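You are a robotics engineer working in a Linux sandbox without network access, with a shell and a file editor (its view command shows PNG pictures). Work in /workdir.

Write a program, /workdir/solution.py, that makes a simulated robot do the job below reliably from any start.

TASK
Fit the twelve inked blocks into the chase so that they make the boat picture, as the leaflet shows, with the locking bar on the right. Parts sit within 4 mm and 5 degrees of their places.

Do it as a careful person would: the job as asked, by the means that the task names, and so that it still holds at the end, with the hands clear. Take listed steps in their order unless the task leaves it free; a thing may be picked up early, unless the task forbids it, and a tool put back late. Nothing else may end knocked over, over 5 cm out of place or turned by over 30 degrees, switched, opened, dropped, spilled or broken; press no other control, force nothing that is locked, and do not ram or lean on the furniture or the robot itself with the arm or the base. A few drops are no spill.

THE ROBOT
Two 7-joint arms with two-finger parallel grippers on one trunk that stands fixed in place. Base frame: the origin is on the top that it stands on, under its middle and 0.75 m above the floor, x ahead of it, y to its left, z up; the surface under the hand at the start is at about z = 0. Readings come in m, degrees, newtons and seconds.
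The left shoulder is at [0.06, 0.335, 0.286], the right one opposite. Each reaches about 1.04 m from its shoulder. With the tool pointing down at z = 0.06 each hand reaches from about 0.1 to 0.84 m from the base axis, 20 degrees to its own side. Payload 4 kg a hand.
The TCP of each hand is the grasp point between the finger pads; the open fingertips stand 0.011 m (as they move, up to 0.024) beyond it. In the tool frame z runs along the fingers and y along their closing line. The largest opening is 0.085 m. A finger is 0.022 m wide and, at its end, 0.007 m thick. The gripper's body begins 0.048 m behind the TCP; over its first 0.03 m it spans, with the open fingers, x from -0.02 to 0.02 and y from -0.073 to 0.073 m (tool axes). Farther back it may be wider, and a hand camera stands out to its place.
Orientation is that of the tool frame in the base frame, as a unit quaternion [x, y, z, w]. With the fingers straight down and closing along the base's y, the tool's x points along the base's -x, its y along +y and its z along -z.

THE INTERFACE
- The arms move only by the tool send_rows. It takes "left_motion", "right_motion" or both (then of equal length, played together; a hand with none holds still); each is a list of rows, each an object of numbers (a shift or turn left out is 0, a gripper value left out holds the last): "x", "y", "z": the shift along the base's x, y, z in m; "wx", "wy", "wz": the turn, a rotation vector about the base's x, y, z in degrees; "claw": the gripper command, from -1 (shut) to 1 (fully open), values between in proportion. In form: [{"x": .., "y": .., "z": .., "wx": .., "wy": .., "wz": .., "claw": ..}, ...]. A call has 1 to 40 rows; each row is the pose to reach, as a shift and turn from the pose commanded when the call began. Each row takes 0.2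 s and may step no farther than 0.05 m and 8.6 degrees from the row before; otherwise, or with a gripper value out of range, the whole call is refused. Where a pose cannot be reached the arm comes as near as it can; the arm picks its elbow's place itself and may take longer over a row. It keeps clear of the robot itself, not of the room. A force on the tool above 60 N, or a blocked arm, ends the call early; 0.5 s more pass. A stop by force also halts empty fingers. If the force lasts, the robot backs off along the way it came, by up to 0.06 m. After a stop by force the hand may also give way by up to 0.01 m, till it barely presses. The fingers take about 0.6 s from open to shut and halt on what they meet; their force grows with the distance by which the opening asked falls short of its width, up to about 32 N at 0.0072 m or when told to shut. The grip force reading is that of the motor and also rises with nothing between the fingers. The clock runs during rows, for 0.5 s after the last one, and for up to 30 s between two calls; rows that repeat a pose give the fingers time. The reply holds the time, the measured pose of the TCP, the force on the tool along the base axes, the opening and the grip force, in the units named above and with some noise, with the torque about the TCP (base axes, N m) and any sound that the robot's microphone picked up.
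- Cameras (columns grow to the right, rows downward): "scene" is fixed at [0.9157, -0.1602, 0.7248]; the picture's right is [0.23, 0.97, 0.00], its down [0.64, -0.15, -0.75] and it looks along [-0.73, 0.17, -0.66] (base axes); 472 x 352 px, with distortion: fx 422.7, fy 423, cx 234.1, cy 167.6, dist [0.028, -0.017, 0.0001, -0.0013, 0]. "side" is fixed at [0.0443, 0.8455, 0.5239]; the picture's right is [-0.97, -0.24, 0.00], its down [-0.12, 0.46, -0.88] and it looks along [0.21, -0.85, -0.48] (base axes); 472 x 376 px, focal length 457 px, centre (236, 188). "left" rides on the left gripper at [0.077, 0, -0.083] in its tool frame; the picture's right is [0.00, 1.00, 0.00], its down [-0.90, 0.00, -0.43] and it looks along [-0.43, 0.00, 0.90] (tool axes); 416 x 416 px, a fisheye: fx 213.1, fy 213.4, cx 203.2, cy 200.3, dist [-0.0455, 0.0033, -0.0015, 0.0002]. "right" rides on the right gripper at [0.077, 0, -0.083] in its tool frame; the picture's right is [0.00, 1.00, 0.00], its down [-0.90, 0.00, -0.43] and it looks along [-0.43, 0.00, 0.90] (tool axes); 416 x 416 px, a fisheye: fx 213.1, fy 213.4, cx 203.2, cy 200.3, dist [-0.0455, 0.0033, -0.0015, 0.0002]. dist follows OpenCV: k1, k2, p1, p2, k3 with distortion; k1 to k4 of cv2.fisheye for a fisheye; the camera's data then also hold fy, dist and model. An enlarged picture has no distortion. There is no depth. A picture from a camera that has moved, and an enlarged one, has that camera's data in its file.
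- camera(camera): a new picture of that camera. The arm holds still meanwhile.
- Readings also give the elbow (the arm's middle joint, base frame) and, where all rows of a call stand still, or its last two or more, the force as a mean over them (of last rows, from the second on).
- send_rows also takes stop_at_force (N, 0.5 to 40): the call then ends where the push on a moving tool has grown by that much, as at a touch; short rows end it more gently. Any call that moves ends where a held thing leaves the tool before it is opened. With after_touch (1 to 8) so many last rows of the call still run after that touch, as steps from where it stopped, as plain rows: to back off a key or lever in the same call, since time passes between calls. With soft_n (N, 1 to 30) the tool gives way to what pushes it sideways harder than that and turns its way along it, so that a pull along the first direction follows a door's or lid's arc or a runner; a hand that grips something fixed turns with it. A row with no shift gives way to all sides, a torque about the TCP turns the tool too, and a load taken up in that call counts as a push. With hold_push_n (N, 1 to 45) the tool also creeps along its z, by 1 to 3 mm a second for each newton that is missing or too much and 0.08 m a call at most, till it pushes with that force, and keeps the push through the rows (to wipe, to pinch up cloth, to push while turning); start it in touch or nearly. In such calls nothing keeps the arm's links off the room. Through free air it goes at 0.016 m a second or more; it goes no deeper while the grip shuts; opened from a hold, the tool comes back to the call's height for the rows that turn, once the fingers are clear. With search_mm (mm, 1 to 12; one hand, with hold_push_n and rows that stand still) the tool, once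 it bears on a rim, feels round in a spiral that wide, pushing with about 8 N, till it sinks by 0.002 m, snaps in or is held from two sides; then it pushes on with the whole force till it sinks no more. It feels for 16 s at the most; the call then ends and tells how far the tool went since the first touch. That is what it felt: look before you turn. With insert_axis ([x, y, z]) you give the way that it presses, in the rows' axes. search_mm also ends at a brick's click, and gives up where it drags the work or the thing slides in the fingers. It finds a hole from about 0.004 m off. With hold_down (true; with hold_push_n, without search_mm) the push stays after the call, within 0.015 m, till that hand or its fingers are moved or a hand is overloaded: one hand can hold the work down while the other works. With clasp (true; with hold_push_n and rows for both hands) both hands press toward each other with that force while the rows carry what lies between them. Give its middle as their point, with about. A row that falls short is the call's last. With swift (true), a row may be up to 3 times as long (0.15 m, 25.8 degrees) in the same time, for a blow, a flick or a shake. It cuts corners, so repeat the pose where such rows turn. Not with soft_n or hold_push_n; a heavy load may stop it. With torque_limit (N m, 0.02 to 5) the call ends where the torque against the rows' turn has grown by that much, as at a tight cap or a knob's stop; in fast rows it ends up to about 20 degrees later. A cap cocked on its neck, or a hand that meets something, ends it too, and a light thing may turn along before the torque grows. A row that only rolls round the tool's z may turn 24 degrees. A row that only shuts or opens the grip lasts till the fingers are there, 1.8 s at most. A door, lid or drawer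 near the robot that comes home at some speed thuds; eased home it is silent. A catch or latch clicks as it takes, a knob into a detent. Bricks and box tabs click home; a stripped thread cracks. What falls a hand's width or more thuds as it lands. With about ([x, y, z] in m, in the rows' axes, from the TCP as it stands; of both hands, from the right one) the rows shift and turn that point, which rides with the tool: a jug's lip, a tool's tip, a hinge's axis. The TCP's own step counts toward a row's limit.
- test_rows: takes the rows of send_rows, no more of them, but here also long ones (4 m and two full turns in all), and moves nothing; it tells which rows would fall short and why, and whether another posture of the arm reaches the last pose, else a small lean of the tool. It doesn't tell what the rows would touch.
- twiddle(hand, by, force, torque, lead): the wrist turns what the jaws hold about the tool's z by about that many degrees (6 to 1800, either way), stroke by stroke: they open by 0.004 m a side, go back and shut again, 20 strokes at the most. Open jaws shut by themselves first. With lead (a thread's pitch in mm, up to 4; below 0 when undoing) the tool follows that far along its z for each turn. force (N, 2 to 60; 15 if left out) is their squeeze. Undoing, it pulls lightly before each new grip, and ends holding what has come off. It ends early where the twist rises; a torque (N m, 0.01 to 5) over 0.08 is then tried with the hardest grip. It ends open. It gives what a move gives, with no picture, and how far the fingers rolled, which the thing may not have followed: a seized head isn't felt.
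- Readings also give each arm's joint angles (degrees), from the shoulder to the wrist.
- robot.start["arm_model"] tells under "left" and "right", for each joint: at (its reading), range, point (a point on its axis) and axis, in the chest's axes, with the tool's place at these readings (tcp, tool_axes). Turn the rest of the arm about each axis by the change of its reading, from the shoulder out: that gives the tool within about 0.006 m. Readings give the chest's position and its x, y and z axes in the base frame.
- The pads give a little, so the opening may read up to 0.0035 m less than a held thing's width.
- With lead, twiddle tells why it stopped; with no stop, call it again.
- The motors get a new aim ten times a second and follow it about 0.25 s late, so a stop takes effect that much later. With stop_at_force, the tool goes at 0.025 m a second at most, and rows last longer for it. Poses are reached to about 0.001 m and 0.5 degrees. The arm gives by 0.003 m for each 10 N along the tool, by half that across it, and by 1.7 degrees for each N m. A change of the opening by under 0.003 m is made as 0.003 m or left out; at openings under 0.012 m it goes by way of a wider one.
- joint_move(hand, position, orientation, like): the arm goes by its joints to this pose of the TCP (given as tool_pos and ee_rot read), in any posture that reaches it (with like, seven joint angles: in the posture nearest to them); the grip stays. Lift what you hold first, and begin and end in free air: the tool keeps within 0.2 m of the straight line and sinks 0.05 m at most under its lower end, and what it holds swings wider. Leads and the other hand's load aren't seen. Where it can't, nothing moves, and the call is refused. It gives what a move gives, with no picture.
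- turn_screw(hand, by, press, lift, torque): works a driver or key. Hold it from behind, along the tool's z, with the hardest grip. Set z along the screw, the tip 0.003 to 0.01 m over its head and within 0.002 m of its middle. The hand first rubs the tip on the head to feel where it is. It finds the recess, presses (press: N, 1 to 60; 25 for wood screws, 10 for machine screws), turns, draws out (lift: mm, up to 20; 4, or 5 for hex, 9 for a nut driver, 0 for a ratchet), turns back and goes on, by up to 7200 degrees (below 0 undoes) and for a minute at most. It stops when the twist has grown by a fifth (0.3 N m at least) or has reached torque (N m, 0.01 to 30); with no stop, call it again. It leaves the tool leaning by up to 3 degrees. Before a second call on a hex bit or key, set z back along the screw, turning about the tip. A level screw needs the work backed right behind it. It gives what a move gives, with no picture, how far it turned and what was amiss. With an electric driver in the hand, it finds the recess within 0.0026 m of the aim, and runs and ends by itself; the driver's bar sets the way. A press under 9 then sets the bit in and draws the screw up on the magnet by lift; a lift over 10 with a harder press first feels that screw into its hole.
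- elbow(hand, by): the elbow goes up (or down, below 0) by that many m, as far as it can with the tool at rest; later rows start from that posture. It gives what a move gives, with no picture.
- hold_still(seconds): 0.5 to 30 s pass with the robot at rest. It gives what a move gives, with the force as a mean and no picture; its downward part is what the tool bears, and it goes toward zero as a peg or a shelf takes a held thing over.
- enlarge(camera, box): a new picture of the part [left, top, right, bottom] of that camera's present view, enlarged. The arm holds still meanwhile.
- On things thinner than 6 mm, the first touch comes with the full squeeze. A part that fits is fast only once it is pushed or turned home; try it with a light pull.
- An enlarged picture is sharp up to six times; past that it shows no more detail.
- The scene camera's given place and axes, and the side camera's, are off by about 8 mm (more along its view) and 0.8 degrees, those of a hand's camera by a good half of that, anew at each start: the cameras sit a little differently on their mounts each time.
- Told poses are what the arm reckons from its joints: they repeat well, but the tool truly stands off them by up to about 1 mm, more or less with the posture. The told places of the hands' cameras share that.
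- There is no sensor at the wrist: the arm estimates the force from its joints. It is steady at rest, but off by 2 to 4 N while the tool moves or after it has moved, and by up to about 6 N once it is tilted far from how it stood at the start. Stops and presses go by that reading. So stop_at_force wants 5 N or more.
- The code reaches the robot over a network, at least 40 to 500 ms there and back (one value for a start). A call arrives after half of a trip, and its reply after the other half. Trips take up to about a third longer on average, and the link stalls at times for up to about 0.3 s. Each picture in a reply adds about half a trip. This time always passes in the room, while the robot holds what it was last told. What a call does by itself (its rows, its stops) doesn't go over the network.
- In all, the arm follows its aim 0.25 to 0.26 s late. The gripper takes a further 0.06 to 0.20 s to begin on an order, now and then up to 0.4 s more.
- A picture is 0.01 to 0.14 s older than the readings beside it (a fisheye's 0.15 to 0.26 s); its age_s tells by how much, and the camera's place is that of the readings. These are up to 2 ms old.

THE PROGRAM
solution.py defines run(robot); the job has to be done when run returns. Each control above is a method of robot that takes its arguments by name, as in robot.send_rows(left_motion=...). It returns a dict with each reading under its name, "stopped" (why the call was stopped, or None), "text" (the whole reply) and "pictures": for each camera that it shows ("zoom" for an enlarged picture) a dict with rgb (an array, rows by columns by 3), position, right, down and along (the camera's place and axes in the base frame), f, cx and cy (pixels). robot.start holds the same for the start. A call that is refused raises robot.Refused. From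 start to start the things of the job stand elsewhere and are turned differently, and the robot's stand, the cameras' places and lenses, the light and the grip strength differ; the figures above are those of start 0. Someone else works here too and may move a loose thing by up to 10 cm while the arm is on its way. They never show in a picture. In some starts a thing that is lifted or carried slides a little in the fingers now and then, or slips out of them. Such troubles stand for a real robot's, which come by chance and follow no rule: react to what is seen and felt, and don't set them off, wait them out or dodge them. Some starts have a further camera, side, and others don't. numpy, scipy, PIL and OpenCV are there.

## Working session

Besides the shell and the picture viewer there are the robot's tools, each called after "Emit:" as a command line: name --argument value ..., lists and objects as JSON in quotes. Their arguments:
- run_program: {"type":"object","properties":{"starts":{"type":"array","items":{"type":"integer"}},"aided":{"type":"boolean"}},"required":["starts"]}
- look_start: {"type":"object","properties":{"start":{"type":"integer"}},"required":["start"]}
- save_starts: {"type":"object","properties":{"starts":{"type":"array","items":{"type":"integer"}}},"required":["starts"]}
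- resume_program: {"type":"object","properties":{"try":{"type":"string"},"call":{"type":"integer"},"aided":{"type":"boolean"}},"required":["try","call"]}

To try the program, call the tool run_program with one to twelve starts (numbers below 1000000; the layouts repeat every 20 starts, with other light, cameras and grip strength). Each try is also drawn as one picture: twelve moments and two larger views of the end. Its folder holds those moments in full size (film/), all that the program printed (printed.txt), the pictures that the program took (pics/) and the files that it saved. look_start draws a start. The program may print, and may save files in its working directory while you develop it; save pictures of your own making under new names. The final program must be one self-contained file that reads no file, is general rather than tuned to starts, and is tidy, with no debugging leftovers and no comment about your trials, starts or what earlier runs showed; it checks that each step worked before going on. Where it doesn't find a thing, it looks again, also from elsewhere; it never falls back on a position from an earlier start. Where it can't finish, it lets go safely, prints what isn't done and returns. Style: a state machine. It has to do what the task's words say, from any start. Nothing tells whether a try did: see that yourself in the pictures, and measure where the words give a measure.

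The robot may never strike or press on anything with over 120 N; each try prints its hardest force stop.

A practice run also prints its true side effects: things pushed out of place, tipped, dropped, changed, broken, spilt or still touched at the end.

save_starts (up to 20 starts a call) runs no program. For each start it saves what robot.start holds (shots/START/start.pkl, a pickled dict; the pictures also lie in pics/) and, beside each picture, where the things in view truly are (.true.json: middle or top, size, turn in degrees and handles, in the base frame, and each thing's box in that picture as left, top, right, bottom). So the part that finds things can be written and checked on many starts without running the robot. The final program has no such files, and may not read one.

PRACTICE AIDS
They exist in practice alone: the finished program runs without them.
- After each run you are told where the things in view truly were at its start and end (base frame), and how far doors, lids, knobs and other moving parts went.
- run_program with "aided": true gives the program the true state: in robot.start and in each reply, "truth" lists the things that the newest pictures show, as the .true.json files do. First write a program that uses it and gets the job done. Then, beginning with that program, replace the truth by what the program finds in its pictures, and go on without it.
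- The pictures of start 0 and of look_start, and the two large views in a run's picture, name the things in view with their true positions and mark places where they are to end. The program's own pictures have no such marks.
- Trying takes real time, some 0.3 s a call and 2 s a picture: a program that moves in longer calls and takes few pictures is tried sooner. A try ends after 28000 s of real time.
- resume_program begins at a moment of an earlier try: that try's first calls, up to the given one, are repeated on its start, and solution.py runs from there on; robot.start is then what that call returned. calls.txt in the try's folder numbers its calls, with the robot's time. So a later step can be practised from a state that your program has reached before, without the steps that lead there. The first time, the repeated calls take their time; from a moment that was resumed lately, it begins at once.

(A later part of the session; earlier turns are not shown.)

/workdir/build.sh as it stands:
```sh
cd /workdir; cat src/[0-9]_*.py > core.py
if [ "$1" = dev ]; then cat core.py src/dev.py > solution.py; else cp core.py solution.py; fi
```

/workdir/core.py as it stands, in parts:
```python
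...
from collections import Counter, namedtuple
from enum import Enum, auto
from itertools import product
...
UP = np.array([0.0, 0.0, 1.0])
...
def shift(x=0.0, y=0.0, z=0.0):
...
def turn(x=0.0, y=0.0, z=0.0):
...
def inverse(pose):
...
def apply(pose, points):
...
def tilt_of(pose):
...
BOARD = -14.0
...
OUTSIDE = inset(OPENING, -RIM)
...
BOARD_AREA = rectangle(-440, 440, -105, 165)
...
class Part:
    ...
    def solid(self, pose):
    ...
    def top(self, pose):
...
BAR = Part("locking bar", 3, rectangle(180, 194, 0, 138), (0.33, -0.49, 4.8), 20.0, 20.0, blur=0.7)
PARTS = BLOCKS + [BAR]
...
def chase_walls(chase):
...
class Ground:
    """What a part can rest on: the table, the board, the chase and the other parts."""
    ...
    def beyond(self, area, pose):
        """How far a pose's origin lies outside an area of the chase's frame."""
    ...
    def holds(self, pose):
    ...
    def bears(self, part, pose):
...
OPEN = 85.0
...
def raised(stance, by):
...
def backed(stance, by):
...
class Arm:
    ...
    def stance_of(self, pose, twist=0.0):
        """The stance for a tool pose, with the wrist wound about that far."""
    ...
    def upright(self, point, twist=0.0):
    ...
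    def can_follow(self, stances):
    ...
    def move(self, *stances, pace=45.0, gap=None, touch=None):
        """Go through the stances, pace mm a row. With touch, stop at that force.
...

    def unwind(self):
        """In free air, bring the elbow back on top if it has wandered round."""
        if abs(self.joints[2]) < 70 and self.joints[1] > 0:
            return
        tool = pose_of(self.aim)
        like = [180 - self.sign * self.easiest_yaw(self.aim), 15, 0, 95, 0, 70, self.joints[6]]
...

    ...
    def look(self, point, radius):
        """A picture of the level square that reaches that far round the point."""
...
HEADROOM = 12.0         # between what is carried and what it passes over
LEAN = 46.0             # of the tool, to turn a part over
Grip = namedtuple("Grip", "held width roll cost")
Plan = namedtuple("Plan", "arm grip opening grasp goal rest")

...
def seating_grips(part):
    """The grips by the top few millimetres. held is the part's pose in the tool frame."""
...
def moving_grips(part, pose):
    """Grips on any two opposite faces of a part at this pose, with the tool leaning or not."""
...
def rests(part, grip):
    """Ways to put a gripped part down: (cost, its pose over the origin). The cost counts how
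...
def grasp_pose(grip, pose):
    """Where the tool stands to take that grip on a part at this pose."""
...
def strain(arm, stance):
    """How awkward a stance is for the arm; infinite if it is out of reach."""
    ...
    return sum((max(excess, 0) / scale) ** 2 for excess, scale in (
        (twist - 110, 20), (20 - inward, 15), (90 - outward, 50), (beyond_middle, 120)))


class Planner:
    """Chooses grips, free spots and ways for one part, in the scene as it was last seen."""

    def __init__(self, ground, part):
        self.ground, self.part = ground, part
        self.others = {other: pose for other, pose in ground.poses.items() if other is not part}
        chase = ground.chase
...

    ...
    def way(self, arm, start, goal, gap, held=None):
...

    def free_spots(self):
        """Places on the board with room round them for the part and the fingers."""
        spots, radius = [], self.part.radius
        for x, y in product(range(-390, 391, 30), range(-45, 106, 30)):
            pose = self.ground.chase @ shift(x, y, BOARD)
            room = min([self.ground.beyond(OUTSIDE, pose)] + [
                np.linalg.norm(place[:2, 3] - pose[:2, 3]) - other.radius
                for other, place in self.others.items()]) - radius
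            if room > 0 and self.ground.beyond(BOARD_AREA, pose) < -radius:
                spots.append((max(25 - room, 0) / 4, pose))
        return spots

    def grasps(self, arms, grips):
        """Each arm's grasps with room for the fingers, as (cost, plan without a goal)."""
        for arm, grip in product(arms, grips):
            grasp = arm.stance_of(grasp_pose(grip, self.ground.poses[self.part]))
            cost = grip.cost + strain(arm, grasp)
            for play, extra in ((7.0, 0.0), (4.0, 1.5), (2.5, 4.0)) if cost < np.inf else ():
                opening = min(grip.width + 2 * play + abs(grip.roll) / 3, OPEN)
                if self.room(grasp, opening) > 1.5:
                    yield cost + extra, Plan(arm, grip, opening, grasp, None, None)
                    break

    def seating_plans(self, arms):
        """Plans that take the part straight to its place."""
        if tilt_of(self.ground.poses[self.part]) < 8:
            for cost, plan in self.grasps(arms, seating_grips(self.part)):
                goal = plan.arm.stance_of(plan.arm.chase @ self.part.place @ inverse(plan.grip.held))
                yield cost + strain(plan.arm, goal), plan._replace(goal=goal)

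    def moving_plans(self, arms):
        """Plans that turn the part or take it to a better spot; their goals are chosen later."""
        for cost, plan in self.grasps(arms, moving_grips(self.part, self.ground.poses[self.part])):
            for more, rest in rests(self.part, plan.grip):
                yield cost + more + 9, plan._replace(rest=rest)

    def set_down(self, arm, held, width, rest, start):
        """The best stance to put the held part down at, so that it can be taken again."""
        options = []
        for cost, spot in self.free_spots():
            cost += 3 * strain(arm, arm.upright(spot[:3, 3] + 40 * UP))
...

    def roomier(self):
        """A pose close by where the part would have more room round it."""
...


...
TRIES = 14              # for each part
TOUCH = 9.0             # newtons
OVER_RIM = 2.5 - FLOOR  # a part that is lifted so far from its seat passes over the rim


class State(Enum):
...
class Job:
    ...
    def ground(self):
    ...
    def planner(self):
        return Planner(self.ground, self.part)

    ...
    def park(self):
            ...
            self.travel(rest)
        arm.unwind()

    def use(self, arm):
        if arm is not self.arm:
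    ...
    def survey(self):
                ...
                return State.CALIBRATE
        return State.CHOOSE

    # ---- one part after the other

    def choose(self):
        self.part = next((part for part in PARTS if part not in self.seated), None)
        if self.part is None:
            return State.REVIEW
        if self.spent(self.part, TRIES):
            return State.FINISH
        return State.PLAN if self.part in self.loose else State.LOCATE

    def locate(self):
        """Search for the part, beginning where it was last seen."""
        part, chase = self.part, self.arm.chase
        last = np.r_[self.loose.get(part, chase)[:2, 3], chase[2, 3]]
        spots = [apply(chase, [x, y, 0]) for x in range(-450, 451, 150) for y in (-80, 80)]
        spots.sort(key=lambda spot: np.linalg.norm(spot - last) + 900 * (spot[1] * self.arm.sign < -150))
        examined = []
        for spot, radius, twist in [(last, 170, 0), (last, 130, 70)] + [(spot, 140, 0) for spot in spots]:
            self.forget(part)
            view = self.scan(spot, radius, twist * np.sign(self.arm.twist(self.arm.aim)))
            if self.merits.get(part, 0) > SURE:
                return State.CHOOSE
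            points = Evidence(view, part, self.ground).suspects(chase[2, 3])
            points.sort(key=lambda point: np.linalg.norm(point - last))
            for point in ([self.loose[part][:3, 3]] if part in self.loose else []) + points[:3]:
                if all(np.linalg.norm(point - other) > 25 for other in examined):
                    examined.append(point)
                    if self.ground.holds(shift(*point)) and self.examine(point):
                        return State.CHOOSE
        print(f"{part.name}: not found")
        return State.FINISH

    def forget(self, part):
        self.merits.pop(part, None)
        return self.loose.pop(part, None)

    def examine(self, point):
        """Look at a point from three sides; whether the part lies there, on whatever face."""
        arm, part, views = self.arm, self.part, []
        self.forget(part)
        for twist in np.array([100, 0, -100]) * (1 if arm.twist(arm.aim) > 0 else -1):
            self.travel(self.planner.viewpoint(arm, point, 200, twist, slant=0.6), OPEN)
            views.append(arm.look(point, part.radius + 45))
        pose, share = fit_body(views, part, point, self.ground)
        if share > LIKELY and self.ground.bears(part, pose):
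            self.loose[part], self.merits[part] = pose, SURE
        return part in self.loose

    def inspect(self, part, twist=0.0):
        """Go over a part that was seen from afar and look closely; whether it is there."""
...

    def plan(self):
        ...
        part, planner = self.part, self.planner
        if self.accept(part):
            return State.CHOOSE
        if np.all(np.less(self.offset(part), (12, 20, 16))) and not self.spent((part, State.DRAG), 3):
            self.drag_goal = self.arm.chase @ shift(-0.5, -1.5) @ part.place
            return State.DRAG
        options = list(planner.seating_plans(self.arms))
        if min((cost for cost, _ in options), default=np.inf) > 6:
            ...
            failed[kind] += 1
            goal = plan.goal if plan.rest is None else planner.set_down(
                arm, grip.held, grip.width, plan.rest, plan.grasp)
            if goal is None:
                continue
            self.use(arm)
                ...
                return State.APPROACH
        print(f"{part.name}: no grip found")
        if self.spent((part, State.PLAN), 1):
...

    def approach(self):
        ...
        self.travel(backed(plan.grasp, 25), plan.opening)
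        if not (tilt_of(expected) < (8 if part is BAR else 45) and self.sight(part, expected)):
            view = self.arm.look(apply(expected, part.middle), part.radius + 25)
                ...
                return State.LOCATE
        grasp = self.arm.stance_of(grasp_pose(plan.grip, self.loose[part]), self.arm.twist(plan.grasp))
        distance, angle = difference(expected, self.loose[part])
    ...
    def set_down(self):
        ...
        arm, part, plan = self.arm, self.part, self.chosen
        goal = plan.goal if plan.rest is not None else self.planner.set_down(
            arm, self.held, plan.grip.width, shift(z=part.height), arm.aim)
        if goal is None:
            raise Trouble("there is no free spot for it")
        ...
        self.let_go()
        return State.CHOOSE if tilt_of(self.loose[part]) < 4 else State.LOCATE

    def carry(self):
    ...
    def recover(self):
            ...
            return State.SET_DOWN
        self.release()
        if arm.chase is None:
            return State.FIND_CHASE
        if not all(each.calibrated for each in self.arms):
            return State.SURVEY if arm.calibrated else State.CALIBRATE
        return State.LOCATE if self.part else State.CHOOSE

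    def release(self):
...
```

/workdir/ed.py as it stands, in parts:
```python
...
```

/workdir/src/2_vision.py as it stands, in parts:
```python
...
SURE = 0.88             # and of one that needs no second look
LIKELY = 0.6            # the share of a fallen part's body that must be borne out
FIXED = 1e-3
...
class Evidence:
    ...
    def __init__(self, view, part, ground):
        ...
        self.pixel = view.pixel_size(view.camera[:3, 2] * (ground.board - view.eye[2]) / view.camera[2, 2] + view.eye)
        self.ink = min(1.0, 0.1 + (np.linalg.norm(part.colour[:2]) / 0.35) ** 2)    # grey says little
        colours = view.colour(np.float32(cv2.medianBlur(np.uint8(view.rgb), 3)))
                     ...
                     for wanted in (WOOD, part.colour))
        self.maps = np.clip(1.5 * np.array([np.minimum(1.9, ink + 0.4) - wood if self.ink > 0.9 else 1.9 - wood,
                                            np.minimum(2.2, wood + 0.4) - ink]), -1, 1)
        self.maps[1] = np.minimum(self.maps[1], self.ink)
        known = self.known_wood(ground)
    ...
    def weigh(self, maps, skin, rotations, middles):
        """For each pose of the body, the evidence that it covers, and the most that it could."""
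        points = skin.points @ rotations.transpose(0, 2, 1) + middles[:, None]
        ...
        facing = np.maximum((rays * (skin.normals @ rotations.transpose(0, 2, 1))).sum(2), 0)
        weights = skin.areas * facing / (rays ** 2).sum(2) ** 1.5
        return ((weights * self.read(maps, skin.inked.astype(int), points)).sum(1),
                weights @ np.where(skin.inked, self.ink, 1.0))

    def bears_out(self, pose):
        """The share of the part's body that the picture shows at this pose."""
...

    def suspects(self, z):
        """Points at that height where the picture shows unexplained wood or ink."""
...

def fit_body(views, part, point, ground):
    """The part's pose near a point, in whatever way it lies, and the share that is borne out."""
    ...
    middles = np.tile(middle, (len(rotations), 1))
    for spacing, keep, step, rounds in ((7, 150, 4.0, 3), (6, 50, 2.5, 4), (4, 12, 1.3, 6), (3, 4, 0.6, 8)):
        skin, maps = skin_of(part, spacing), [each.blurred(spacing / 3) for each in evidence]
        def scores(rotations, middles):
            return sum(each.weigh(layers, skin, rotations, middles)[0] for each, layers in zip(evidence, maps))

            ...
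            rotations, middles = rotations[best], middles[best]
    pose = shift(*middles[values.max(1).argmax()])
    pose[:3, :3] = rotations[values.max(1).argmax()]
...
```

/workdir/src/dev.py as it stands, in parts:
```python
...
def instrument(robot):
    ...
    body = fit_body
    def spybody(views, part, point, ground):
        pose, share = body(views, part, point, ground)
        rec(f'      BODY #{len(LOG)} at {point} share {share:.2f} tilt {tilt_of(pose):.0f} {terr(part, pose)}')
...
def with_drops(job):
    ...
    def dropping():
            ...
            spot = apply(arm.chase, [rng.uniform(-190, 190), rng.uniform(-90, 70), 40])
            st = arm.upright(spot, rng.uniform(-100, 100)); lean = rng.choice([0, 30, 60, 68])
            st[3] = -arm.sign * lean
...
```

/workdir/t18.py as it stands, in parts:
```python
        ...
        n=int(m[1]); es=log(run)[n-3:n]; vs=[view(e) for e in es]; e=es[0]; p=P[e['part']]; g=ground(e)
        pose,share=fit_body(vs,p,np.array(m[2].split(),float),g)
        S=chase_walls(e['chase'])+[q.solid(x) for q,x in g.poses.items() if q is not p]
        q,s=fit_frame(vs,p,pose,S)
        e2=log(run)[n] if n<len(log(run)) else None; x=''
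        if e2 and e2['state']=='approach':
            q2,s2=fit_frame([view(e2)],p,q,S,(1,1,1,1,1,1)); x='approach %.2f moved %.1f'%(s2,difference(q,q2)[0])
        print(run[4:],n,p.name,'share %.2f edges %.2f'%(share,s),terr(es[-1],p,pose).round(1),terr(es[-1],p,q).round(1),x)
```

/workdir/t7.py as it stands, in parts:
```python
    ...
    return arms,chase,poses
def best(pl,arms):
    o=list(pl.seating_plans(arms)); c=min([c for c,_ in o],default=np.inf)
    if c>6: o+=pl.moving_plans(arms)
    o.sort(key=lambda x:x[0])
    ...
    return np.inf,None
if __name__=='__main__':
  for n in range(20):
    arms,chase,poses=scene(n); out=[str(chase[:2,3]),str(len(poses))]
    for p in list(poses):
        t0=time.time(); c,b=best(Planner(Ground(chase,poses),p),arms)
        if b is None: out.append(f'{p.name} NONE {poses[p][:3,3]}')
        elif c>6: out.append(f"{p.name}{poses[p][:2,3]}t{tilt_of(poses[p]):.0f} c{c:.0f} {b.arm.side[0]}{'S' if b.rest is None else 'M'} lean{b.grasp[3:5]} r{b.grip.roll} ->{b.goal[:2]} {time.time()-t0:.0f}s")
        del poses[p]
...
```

```bash
cd /workdir && python - <<'E'
from ed import *
# vision
sub(2,"LIKELY = 0.6            # the share of a fallen part's body that must be borne out","LIKELY = 0.57           # the share of a fallen part's edges that must be borne out")
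cut(2,'    def bears_out(self, pose):','    def suspects','')
sub(2,'''        """For each pose of the body, the evidence that it covers, and the most that it could."""''','''        """For each pose of the body, the evidence that it covers, in the units of its area."""''')
sub(2,'''        weights = skin.areas * facing / (rays ** 2).sum(2) ** 1.5
        return ((weights * self.read(maps, skin.inked.astype(int), points)).sum(1),
                weights @ np.where(skin.inked, self.ink, 1.0))''','''        weights = skin.areas * facing / np.linalg.norm(rays, axis=2)
        return (weights * self.read(maps, skin.inked.astype(int), points)).sum(1)''')
sub(2,'''        self.ink = min(1.0,''','''        telling = min(1.0,''')
sub(2,'if self.ink > 0.9','if telling > 0.9')
sub(2,'np.minimum(self.maps[1], self.ink)','np.minimum(self.maps[1], telling)')
sub(2,'def fit_body(views, part, point, ground):','def fit_body(views, part, point, ground, solids):')
sub(2,'((7, 150, 4.0, 3), (6, 50, 2.5, 4), (4, 12, 1.3, 6), (3, 4, 0.6, 8))','((7, 150, 4.0, 3), (6, 50, 2.5, 4), (4, 16, 1.3, 8))')
sub(2,'each.weigh(layers, skin, rotations, middles)[0] for','each.weigh(layers, skin, rotations, middles) for')
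cut(2,'    pose = shift(*middles[values.max(1).argmax()])',None,'''    fits = []
    for rotation, middle, value in zip(rotations, middles, values.max(1) / len(views)):
        pose = np.r_[np.c_[rotation, middle], [[0, 0, 0, 1]]]
        pose = pose @ turn(y=180 * (part is BAR and pose[2, 2] < 0)) @ shift(*-part.middle)
        pose, share = fit_frame(views, part, pose, solids)
        fits.append((share + 2 * value / skin.areas.sum(), pose, share))
    return max(fits, key=lambda fit: fit[0])[1:]
''')
# arm
sub(3,'''    def unwind(self):
        """In free air, bring the elbow back on top if it has wandered round."""
        if abs(self.joints[2]) < 70 and self.joints[1] > 0:
            return
''','''    def contorted(self):
        """Whether the elbow has wandered round or the wrist has flipped."""
        _, lift, roll, _, swivel, bend, _ = self.joints
        return max(abs(roll), abs(swivel)) > 70 or min(lift, bend) < 0

    def unwind(self):
        """In free air, go back to the usual posture, with the elbow on top."""
''')
# planner
sub(4,'(beyond_middle, 120)','(beyond_middle, 80)')
sub(4,'''    def __init__(self, ground, part):
        self.ground, self.part = ground, part
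''','''    def __init__(self, ground, part, arms):
        self.ground, self.part, self.arms = ground, part, arms
        self.outlooks = {}
''')
cut(4,'    def free_spots(self):','    def roomier','''    def free_spots(self):
        """Other places on the board with room round them for the part and the fingers."""
        spots, radius = [], self.part.radius
        for x, y in product(range(-390, 391, 30), range(-45, 106, 30)):
            pose = self.ground.chase @ shift(x, y, BOARD)
            room = min([self.ground.beyond(OUTSIDE, pose)] + [
                np.linalg.norm(place[:2, 3] - pose[:2, 3]) - other.radius * (other is not self.part)
                for other, place in self.ground.poses.items()]) - radius
            if room > 0 and self.ground.beyond(BOARD_AREA, pose) < -radius:
                spots.append((max(25 - room, 0) / 4, pose))
        return spots

    def grasps(self, grips):
        """Each arm's grasps with room for the fingers, as (cost, plan without a goal)."""
        for arm, grip in product(self.arms, grips):
            grasp = arm.stance_of(grasp_pose(grip, self.ground.poses[self.part]))
            cost = grip.cost + strain(arm, grasp)
            for play, extra in ((7.0, 0.0), (4.0, 1.5), (2.5, 4.0)) if cost < np.inf else ():
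                opening = min(grip.width + 2 * play + abs(grip.roll) / 3, OPEN)
                if self.room(grasp, opening) > 1.5:
                    yield cost + extra, Plan(arm, grip, opening, grasp, None, None)
                    break

    def seat_stance(self, arm, grip):
        return arm.stance_of(arm.chase @ self.part.place @ inverse(grip.held))

    def plans(self, busy):
        """Ways to take the part on, the best first: straight to its place, or else to a better
        spot, turning it on the way if need be. The arm that is busy already is preferred."""
        part, pose = self.part, self.ground.poses[self.part]
        options = [(cost + more + DETOUR, plan._replace(rest=rest))
                   for cost, plan in self.grasps(moving_grips(part, pose))
                   for more, rest in rests(part, plan.grip)]
        for cost, plan in self.grasps(seating_grips(part)) if tilt_of(pose) < 8 else ():
            goal = self.seat_stance(plan.arm, plan.grip)
            options.append((cost + strain(plan.arm, goal), plan._replace(goal=goal)))
        weighed = Counter()
        while options:
            options.sort(key=lambda option: option[0] + 0.3 * (option[1].arm is not busy))
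            cost, plan = options.pop(0)
            if cost == np.inf:
                return
            if plan.goal is not None:
                yield plan
            elif weighed[plan.arm, cost // 12] < 6:
                weighed[plan.arm, cost // 12] += 1
                more, goal = self.set_down(plan.arm, plan.grip, plan.rest, plan.grasp)
                options.append((cost + more, plan._replace(goal=goal)))

    def outlook(self, pose):
        """How awkward it would be to take the part from this pose to its place."""
        key = pose.tobytes()
        if key not in self.outlooks:
            self.outlooks[key] = min(strain(arm, arm.stance_of(pose @ inverse(grip.held)))
                                     + strain(arm, self.seat_stance(arm, grip))
                                     for arm, grip in product(self.arms, seating_grips(self.part)))
        return self.outlooks[key]

    def set_down(self, arm, grip, rest, start):
        """The best stance to put the held part down at, to take it again, and its cost."""
        options = []
        for cost, spot in self.free_spots():
            again = strain(arm, arm.upright(spot[:3, 3] + 40 * UP))
            for yaw in range(-135, 181, 45) if again < np.inf else ():
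                place = spot @ turn(z=yaw)
                goal = arm.stance_of(place @ rest @ inverse(grip.held))
                later = self.outlook(place @ shift(z=self.part.height)) if tilt_of(rest) < 45 else 3 * again
                options.append((cost + strain(arm, goal) + later + np.linalg.norm(goal - start) / 250, goal))
        for cost, goal in sorted(options, key=lambda option: option[0]):
            if cost < np.inf and self.room(goal, grip.width + 9) > 1:
                return cost, goal
        return np.inf, None

''')
sub(4,'LEAN = 46.0             # of the tool, to turn a part over\n','LEAN = 46.0             # of the tool, to turn a part over\nDETOUR = 6.0            # the cost of putting a part down and taking it again\n')
# job
sub(5,'Planner(self.ground, self.part)','Planner(self.ground, self.part, self.arms)')
sub(5,'''        arm.unwind()

    def use''','''        if arm.contorted():
            arm.unwind()

    def use''')
sub(5,'TOUCH = 9.0             # newtons\n','TOUCH = 9.0             # newtons\nFLAT = 4.0              # a part that leans more is looked at from several sides\n')
cut(5,'    def choose(self):','    def forget','''    def choose(self):
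        self.part = part = next((part for part in PARTS if part not in self.seated), None)
        if part is None:
            return State.REVIEW
        return State.PLAN if part in self.loose and tilt_of(self.loose[part]) < FLAT else State.LOCATE

    def locate(self):
        """Search for the part, beginning where it was last seen."""
        part, chase = self.part, self.arm.chase
        last = np.r_[self.loose.get(part, chase)[:2, 3], chase[2, 3]]
        spots = [apply(chase, [x, y, 0]) for x in range(-450, 451, 150) for y in (-80, 80)]
        spots.sort(key=lambda spot: np.linalg.norm(spot - last) + 900 * (spot[1] * self.arm.sign < -150))
        examined = []
        for spot, radius, twist in [(last, 170, 0), (last, 130, 70)] + [(spot, 140, 0) for spot in spots]:
            self.forget(part)
            view = self.scan(spot, radius, twist * np.sign(self.arm.twist(self.arm.aim)))
            points = Evidence(view, part, self.ground).suspects(chase[2, 3])
            points = sorted(points, key=lambda point: np.linalg.norm(point - last))[:3]
            if part in self.loose:
                points.insert(0, along_ray(view, self.loose[part], chase[2, 3] + 8)[:3, 3] - 8 * UP)
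            if self.merits.get(part, 0) > SURE:
                if tilt_of(self.loose[part]) > FLAT:
                    self.examine(points[0])
                return State.PLAN
            for point in points:
                if all(np.linalg.norm(point - other) > 25 for other in examined):
                    examined.append(point)
                    if self.ground.holds(shift(*point)) and self.examine(point):
                        return State.PLAN
        print(f"{part.name}: not found")
        return State.FINISH

''')
cut(5,'        arm, part, views = self.arm, self.part, []','    def inspect','''        arm, part, views = self.arm, self.part, []
        for twist in np.array([100, 0, -100]) * (1 if arm.twist(arm.aim) > 0 else -1):
            self.travel(self.planner.viewpoint(arm, point, 200, twist, slant=0.6), OPEN)
            views.append(arm.look(point, part.radius + 45))
        pose, share = fit_body(views, part, point, self.ground, self.planner.things)
        found = share > LIKELY and self.ground.bears(part, pose)
        if found:
            self.loose[part], self.merits[part] = pose, SURE
        return found

''')
sub(5,'''        if self.accept(part):
            return State.CHOOSE
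        if np.all''','''        if self.accept(part):
            return State.CHOOSE
        if self.spent(part, TRIES):
            return State.FINISH
        if np.all''')
cut(5,'        options = list(planner.seating_plans','        print(f"{part.name}: no grip found")','''        for plan in planner.plans(self.arm):
            arm, grip = plan.arm, plan.grip
            self.use(arm)
            if arm.can_follow([*planner.way(arm, arm.aim, backed(plan.grasp, 25), plan.opening), plan.grasp,
                               *planner.way(arm, plan.grasp, plan.goal, grip.width, grip.held), plan.goal]):
                self.chosen = plan
                return State.APPROACH
''')
cut(5,'        if not (tilt_of(expected) < (8 if part is BAR else 45)','        grasp = self.arm.stance_of','''        share = 0.0
        if tilt_of(expected) > FLAT:
            view = self.arm.look(apply(expected, part.middle), part.radius + 25)
            pose, share = fit_frame([view], part, expected, self.planner.things, np.ones(6))
        if share > LIKELY:
            self.loose[part] = pose
        elif not self.sight(part, expected):
            print(f"{part.name}: not where it was")
            return State.LOCATE
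''')
sub(5,'''        goal = plan.goal if plan.rest is not None else self.planner.set_down(
            arm, self.held, plan.grip.width, shift(z=part.height), arm.aim)
''','''        goal = plan.goal
        if plan.rest is None:
            _, goal = self.planner.set_down(arm, plan.grip._replace(held=self.held), shift(z=part.height), arm.aim)
''')
sub(5,"        return State.CHOOSE if tilt_of(self.loose[part]) < 4 else State.LOCATE\n","        return State.CHOOSE\n")
sub(5,'''        self.release()
        if arm.chase is None:
            return State.FIND_CHASE''','''        self.release()
        if arm.contorted():
            with suppress(Trouble):
                arm.move(raised(arm.aim, max(300 - arm.aim[2], 0)))
            arm.unwind()
        if arm.chase is None:
            return State.FIND_CHASE''')
sub(1,'from enum import','from contextlib import suppress\nfrom enum import')
sub(9,'''    def spybody(views, part, point, ground):
        pose, share = body(views, part, point, ground)''','''    def spybody(views, part, point, *more):
        pose, share = body(views, part, point, *more)''')
sub(9,"rng.choice([0, 30, 60, 68])","rng.choice([0, 0, 0, 30, 55])")
E
sh build.sh dev
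python - <<'E'
s=open('/workdir/t18.py').read()
s=s.replace("""        pose,share=fit_body(vs,p,np.array(m[2].split(),float),g)
""","").replace("""        q,s=fit_frame(vs,p,pose,S)
""","""        t0=time.time(); q,s=fit_body(vs,p,np.array(m[2].split(),float),g,S)
""").replace("'share %.2f edges %.2f'%(share,s),terr(es[-1],p,pose).round(1),","'edges %.2f %.0fs'%(s,time.time()-t0),").replace(",x)",")")
open('/workdir/t18.py','w').write(s)
s=open('/workdir/t7.py').read()
i=s.index('def best'); j=s.index("if __name__")
s=s[:i]+'''def best(pl,arms):
    return 0,next(pl.plans(arms[0]),None)
'''+s[j:]
s=s.replace("Planner(Ground(chase,poses),p)","Planner(Ground(chase,poses),p,arms)").replace("elif c>6:","elif b.rest is not None:").replace(""" c{c:.0f} {b.arm.side[0]}{'S' if b.rest is None else 'M'} lean{b.grasp[3:5]} r{b.grip.roll} ->""",""" {b.arm.side[0]}->""").replace("range(20)","range(int(sys.argv[1]),20,2)").replace("{p.name}{poses[p][:2,3]}","{p.name[:4]}{poses[p][:2,3]}")
open('/workdir/t7.py','w').write(s)
E
python t18.py 009_start0 009_start5 > v/a.txt & python t18.py 009_start1 009_start2 009_start9 > v/b.txt; wait; cat v/a.txt v/b.txt | sed 's/  */ /g'; python t7.py 0 > v/a.txt & python t7.py 1 > v/b.txt; wait; cat v/a.txt v/b.txt | sed -e 's/  */ /g' -e 's/\.//g'
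```

```text
start0 24 hull edges 0.82 4s [-0.1 -1.1 0.5 0.4 0.3]
start0 55 sail edges 0.85 2s [-0.3 0.2 0.8 0.4 -0.2]
start0 90 topsail edges 0.84 2s [ 0. -1.2 1.3 -0.8 -0.5]
start0 93 topsail edges 0.85 2s [ 0.1 -1.1 1.2 -0.8 -0. ]
start0 103 topsail edges 0.75 2s [-0.4 -0.7 0.6 0.2 -0.1]
start0 107 topsail edges 0.69 2s [-0.4 -0.7 1.5 0.3 0.4]
start0 117 topsail edges 0.40 2s [ 64.3 265.9 -47. 115.6 85.6]
start0 121 topsail edges 0.42 2s [-273.2 232.8 -35.7 115.4 46.4]
start0 125 topsail edges 0.43 2s [ 67.3 311.5 -49.9 115.6 80.8]
start0 129 topsail edges 0.45 2s [-267.4 225.8 -43.7 -3.5 46.2]
start5 44 wake edges 0.88 2s [ 1.1 0.7 0.1 -0. 0.4]
start1 45 jib edges 0.89 2s [-0.4 1.2 0.5 -0.6 -0.6]
start1 50 jib edges 0.89 2s [ -0.7 1. -0. -143.6 -0.4]
start1 76 dawn sky edges 0.76 2s [ 0. -0.1 0.2 0.2 -0.7]
start1 80 dawn sky edges 0.37 2s [-46.2 90.8 -16.1 13.4 -93.7]
start2 22 sea edges 0.88 2s [-0.4 0.3 0.2 0. 0.3]
start9 29 wake edges 0.82 2s [-1.4 -0.7 0.4 -0. 0.5]
start9 61 cloud edges 0.56 2s [-71.3 -15.8 -70.7 134.6 172.9]
start9 66 cloud edges 0.86 2s [-1.4 -1. 0.3 -3. -0.5]
start9 78 dawn sky edges 0.81 2s [ 1.2 -0.7 1.9 -1. -0.3]
0 [275 20] | 13 | sea[ 316 -297]t0 r->[ 321 -376] 1s | wake[305 418]t0 l->[379 416] 1s | head[ 148 -170]t13 l->[352 316] 1s | clou[215 331]t0 l->[359 319] 1s | gull[ 189 -342]t0 r->[ 351 -328] 1s
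2 [225 -30] | 13 | sea[ 306 -352]t0 r->[295 117] 1s | wake[251 329]t0 l->[329 279] 1s | head[ 104 -207]t17 l->[335 273] 1s | gull[ 156 -431]t0 r->[ 335 -424] 1s
4 [275 120] | 13 | hull[405 462]t0 l->[ 290 -178] 0s | jib[298 310]t0 l->[357 392] 1s | sail[212 310]t0 l->[322 431] 1s | clou[215 431]t0 l->[326 449] 1s | gull[ 141 -269]t21 r->[ 270 -128] 1s
6 [275 120] | 13 | hull[332 443]t0 l->[ 319 -179] 0s | head[ 138 -100]t16 r->[ 290 -178] 1s | jib[317 338]t0 l->[327 417] 1s | sail[213 310]t0 l->[322 431] 1s | clou[215 431]t0 l->[326 449] 1s | gull[ 134 -209]t16 r->[243 -61] 1s
8 [275 -30] | 13 | sea[ 311 -355]t0 r->[ 326 -421] 1s | wake[299 357]t0 l->[351 306] 1s | gull[ 173 -346]t0 r->[ 351 -336] 1s
10 [275 70] | 13 | sea[ 341 -292]t0 r->[ 321 -229] 1s | wake[303 405]t0 l->[355 457] 1s | jib[297 270]t0 l->[352 303] 1s | clou[215 381]t0 l->[329 429] 1s | dawn[ 445 -312]t20 r->[ 382 -320] 1s | gull[ 176 -329]t0 r->[ 351 -308] 1s
12 [275 20] | 13 | sea[ 308 -283]t0 r->[ 349 -274] 1s | wake[301 379]t0 l->[349 326] 1s | clou[215 331]t0 l->[359 319] 1s | gull[ 161 -268]t21 r->[ 321 -204] 1s
14 [275 120] | 13 | hull[364 406]t0 l->[ 291 -179] 0s | head[ 158 -120]t19 r->[ 287 -175] 1s | jib[297 320]t0 l->[352 353] 1s | sail[212 310]t0 l->[352 371] 1s | clou[215 431]t0 l->[326 449] 1s
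16 [275 120] | 13 | hull[377 409]t0 l->[ 319 -179] 0s | jib[297 320]t0 l->[327 417] 1s | sail[136 250]t17 l->[331 412] 1s | clou[215 431]t0 l->[326 449] 1s
18 [275 20] | 13 | sea[ 307 -361]t0 r->[ 383 -225] 1s | wake[302 361]t0 l->[351 416] 1s | clou[215 331]t0 l->[359 319] 1s | gull[ 155 -310]t23 r->[ 330 -228] 1s
1 [275 20] | 13 | sea[ 304 -352]t0 r->[ 349 -244] 1s | wake[312 476]t30 l->[351 421] 0s | clou[215 331]t0 l->[359 319] 1s | gull[ 193 -316]t0 r->[ 351 -316] 1s
3 [275 120] | 13 | sea[ 303 -257]t0 r->[ 315 -177] 1s | hull[391 450]t0 l->[ 319 -179] 0s | jib[297 320]t0 l->[352 353] 1s | sail[213 310]t0 l->[352 371] 1s | clou[215 431]t0 l->[326 449] 1s
5 [275 -30] | 13 | wake[309 352]t0 l->[356 301] 0s | dawn[ 443 -398]t27 r->[ 384 -392] 1s | gull[ 179 -317]t0 r->[ 354 -325] 1s
7 [275 20] | 13 | sea[ 306 -277]t0 r->[ 321 -364] 1s | wake[301 379]t0 l->[349 326] 1s | head[ 158 -206]t19 r->[ 348 -295] 1s | clou[215 331]t0 l->[359 319] 1s | gull[ 184 -320]t0 r->[ 355 -314] 1s
9 [275 20] | 13 | sea[ 298 -306]t0 r->[ 351 -286] 1s | wake[286 347]t0 l->[351 386] 1s | clou[215 331]t0 l->[359 319] 1s | dawn[ 427 -385]t0 r->[ 381 -346] 1s | gull[ 183 -330]t0 r->[ 354 -335] 1s
11 [275 120] | 13 | hull[391 450]t0 l->[ 349 -179] 1s | sail[213 310]t0 l->[352 311] 1s | clou[215 431]t0 l->[326 449] 1s | dawn[ 445 -253]t21 r->[ 381 -118] 1s | gull[ 153 -204]t16 r->[239 -53] 1s | sun[438 229]t0 l->[377 295] 1s
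13 [275 20] | 13 | wake[301 379]t0 l->[349 326] 1s | clou[215 331]t0 l->[359 319] 1s | gull[ 151 -381]t20 r->[ 351 -379] 1s
15 [275 20] | 13 | sea[ 291 -317]t0 r->[ 351 -376] 1s | wake[301 379]t0 l->[349 326] 1s | head[ 159 -203]t21 r->[ 352 -358] 1s | clou[215 331]t0 l->[359 319] 1s | gull[ 157 -347]t19 r->[ 355 -355] 1s
17 [275 -80] | 13 | sea[ 285 -381]t0 r->[ 295 -467] 1s | wake[320 373]t20 l->[349 303] 1s | tops[ 299 -265]t0 r->[ 357 -325] 1s | gull[ 174 -469]t0 r->[ 311 -478] 1s
19 [275 120] | 13 | sea[ 299 -270]t0 r->[ 295 -183] 1s | hull[385 463]t0 l->[ 261 -149] 1s | jib[297 320]t0 l->[327 417] 1s | sail[213 310]t0 l->[322 431] 1s | clou[215 431]t0 l->[326 449] 1s
```

```bash
cd /workdir && cat > t19.py <<'E'
from lv import *
ims=[]
for a in sys.argv[1:]:
    run,n=a.split(':'); n=int(n); es=log(run)[n-3:n]; vs=[view(e) for e in es]; e=es[0]; p=P[e['part']]; g=ground(e)
    S=chase_walls(e['chase'])+[q.solid(x) for q,x in g.poses.items() if q is not p]
    q,s=fit_body(vs,p,e['point'],g,S); print(s,terr(es[-1],p,q))
    for k in range(2): q2,s=fit_frame(vs,p,q if k==0 else q2,S); print(s,terr(es[-1],p,q2))
    for v in vs: img=big(v,1,.7); draw(v,p,q,(0,255,0),img); ims.append(img)
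montage(ims,3)
E
python t19.py 009_start9:61
```

```text
0.568561958305891 [-71.63 -15.68 -70.97 135.66 166.34]
0.5866097739735713 [-71.32 -15.74 -70.81 135.05 170.8 ]
0.5805369006177024 [-71.45 -15.72 -70.48 134.56 171.98]
```

View /workdir/v/m.png

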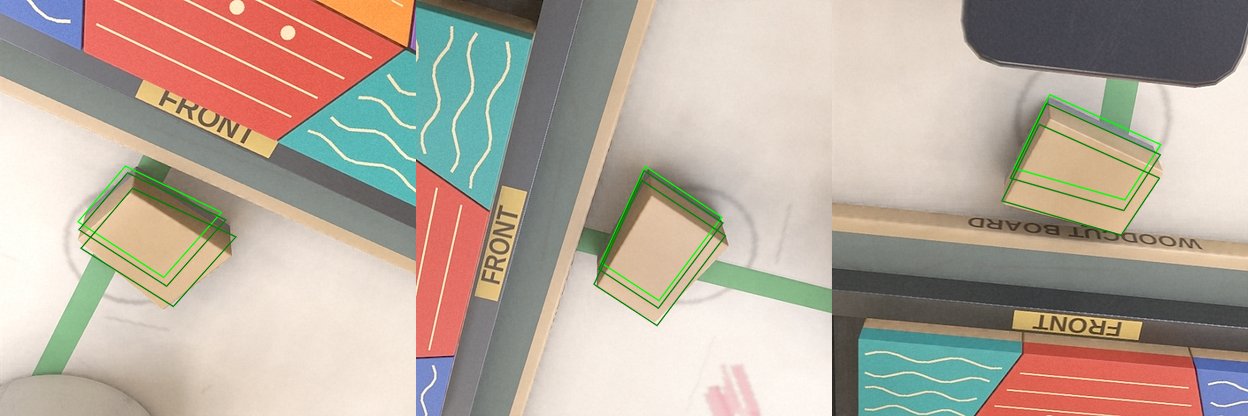

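```bash
cd /workdir && python - <<'E'
from ed import *
cut(2,'    fits = []\n    for rotation, middle, value',None,'''    fits = []
    for rotation, middle, value in zip(rotations, middles, values.max(1) / len(views)):
        pose = np.r_[np.c_[rotation, middle], [[0, 0, 0, 1]]]
        pose = pose @ turn(y=180 * (part is BAR and pose[2, 2] < 0)) @ shift(*-part.middle)
        pose, share = fit_frame(views, part, pose, solids)
        fits.append((share + 2 * value / skin.areas.sum(), pose))
    pose = max(fits, key=lambda fit: fit[0])[1]
    spins = range(0, 360, 180 if part is BAR else 10)      # colours tell little about this turn
    return max((fit_frame(views, part, pose @ turn(z=spin), solids) for spin in spins), key=lambda fit: fit[1])
''')
E
sh build.sh dev; python t18.py 009_start0 009_start5 > v/a.txt & python t18.py 009_start1 009_start2 009_start9 > v/b.txt; wait; cat v/a.txt v/b.txt | sed 's/  */ /g' | cut -c1-60
```

```text
start0 24 hull edges 0.82 5s [-0.1 -1.1 0.5 0.4 0.3]
start0 55 sail edges 0.85 3s [-0.3 0.2 0.8 0.4 -0.2]
start0 90 topsail edges 0.84 3s [ 0. -1.2 1.3 -0.8 -0.5]
start0 93 topsail edges 0.85 3s [ 0.1 -1.1 1.2 -0.8 -0. ]
start0 103 topsail edges 0.75 3s [-0.4 -0.7 0.6 0.2 -0.2]
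start0 107 topsail edges 0.75 3s [-0.4 -0.8 0.8 0.2 -0.3]
start0 117 topsail edges 0.41 3s [ 64.2 265.7 -46.6 115.6 86
start0 121 topsail edges 0.41 3s [-267.6 227.2 -40.7 -18.1 5
start0 125 topsail edges 0.43 3s [ 67.4 311.5 -50. 116. 80.7
start0 129 topsail edges 0.47 3s [-273.9 230.2 -39. 126.5 46
start5 44 wake edges 0.88 4s [ 1.1 0.8 0.1 -0. 0.5]
start1 45 jib edges 0.89 3s [-0.4 1.2 0.5 -0.6 -0.6]
start1 50 jib edges 0.89 3s [ -0.7 1. -0. -145.8 -0.4]
start1 76 dawn sky edges 0.76 3s [ 0. -0.1 0.2 0.2 -0.8]
start1 80 dawn sky edges 0.36 3s [-46.2 91. -16.1 14.5 -94.7
start2 22 sea edges 0.88 3s [-0.4 0.3 0.2 0. 0.3]
start9 29 wake edges 0.82 4s [-1.4 -0.7 0.4 -0. 0.5]
start9 61 cloud edges 0.78 3s [-71.8 -16.3 -69.3 130.6 179.3
start9 66 cloud edges 0.86 3s [-1.4 -1. 0.3 -3. -0.5]
start9 78 dawn sky edges 0.81 3s [ 1.2 -0.7 1.9 -1. -0.3]
```

```bash
cd /workdir && sed -i 's/^LIKELY = 0.57 /LIKELY = 0.6  /' src/2_vision.py && sed -i 's/^DROPS = .*/DROPS = 0.4/' src/dev.py && sh build.sh dev && python -c "import solution" && python -m pyflakes core.py 2>&1 | head; cp -r src src_010
```

```text
python3.13: No module named pyflakes
```

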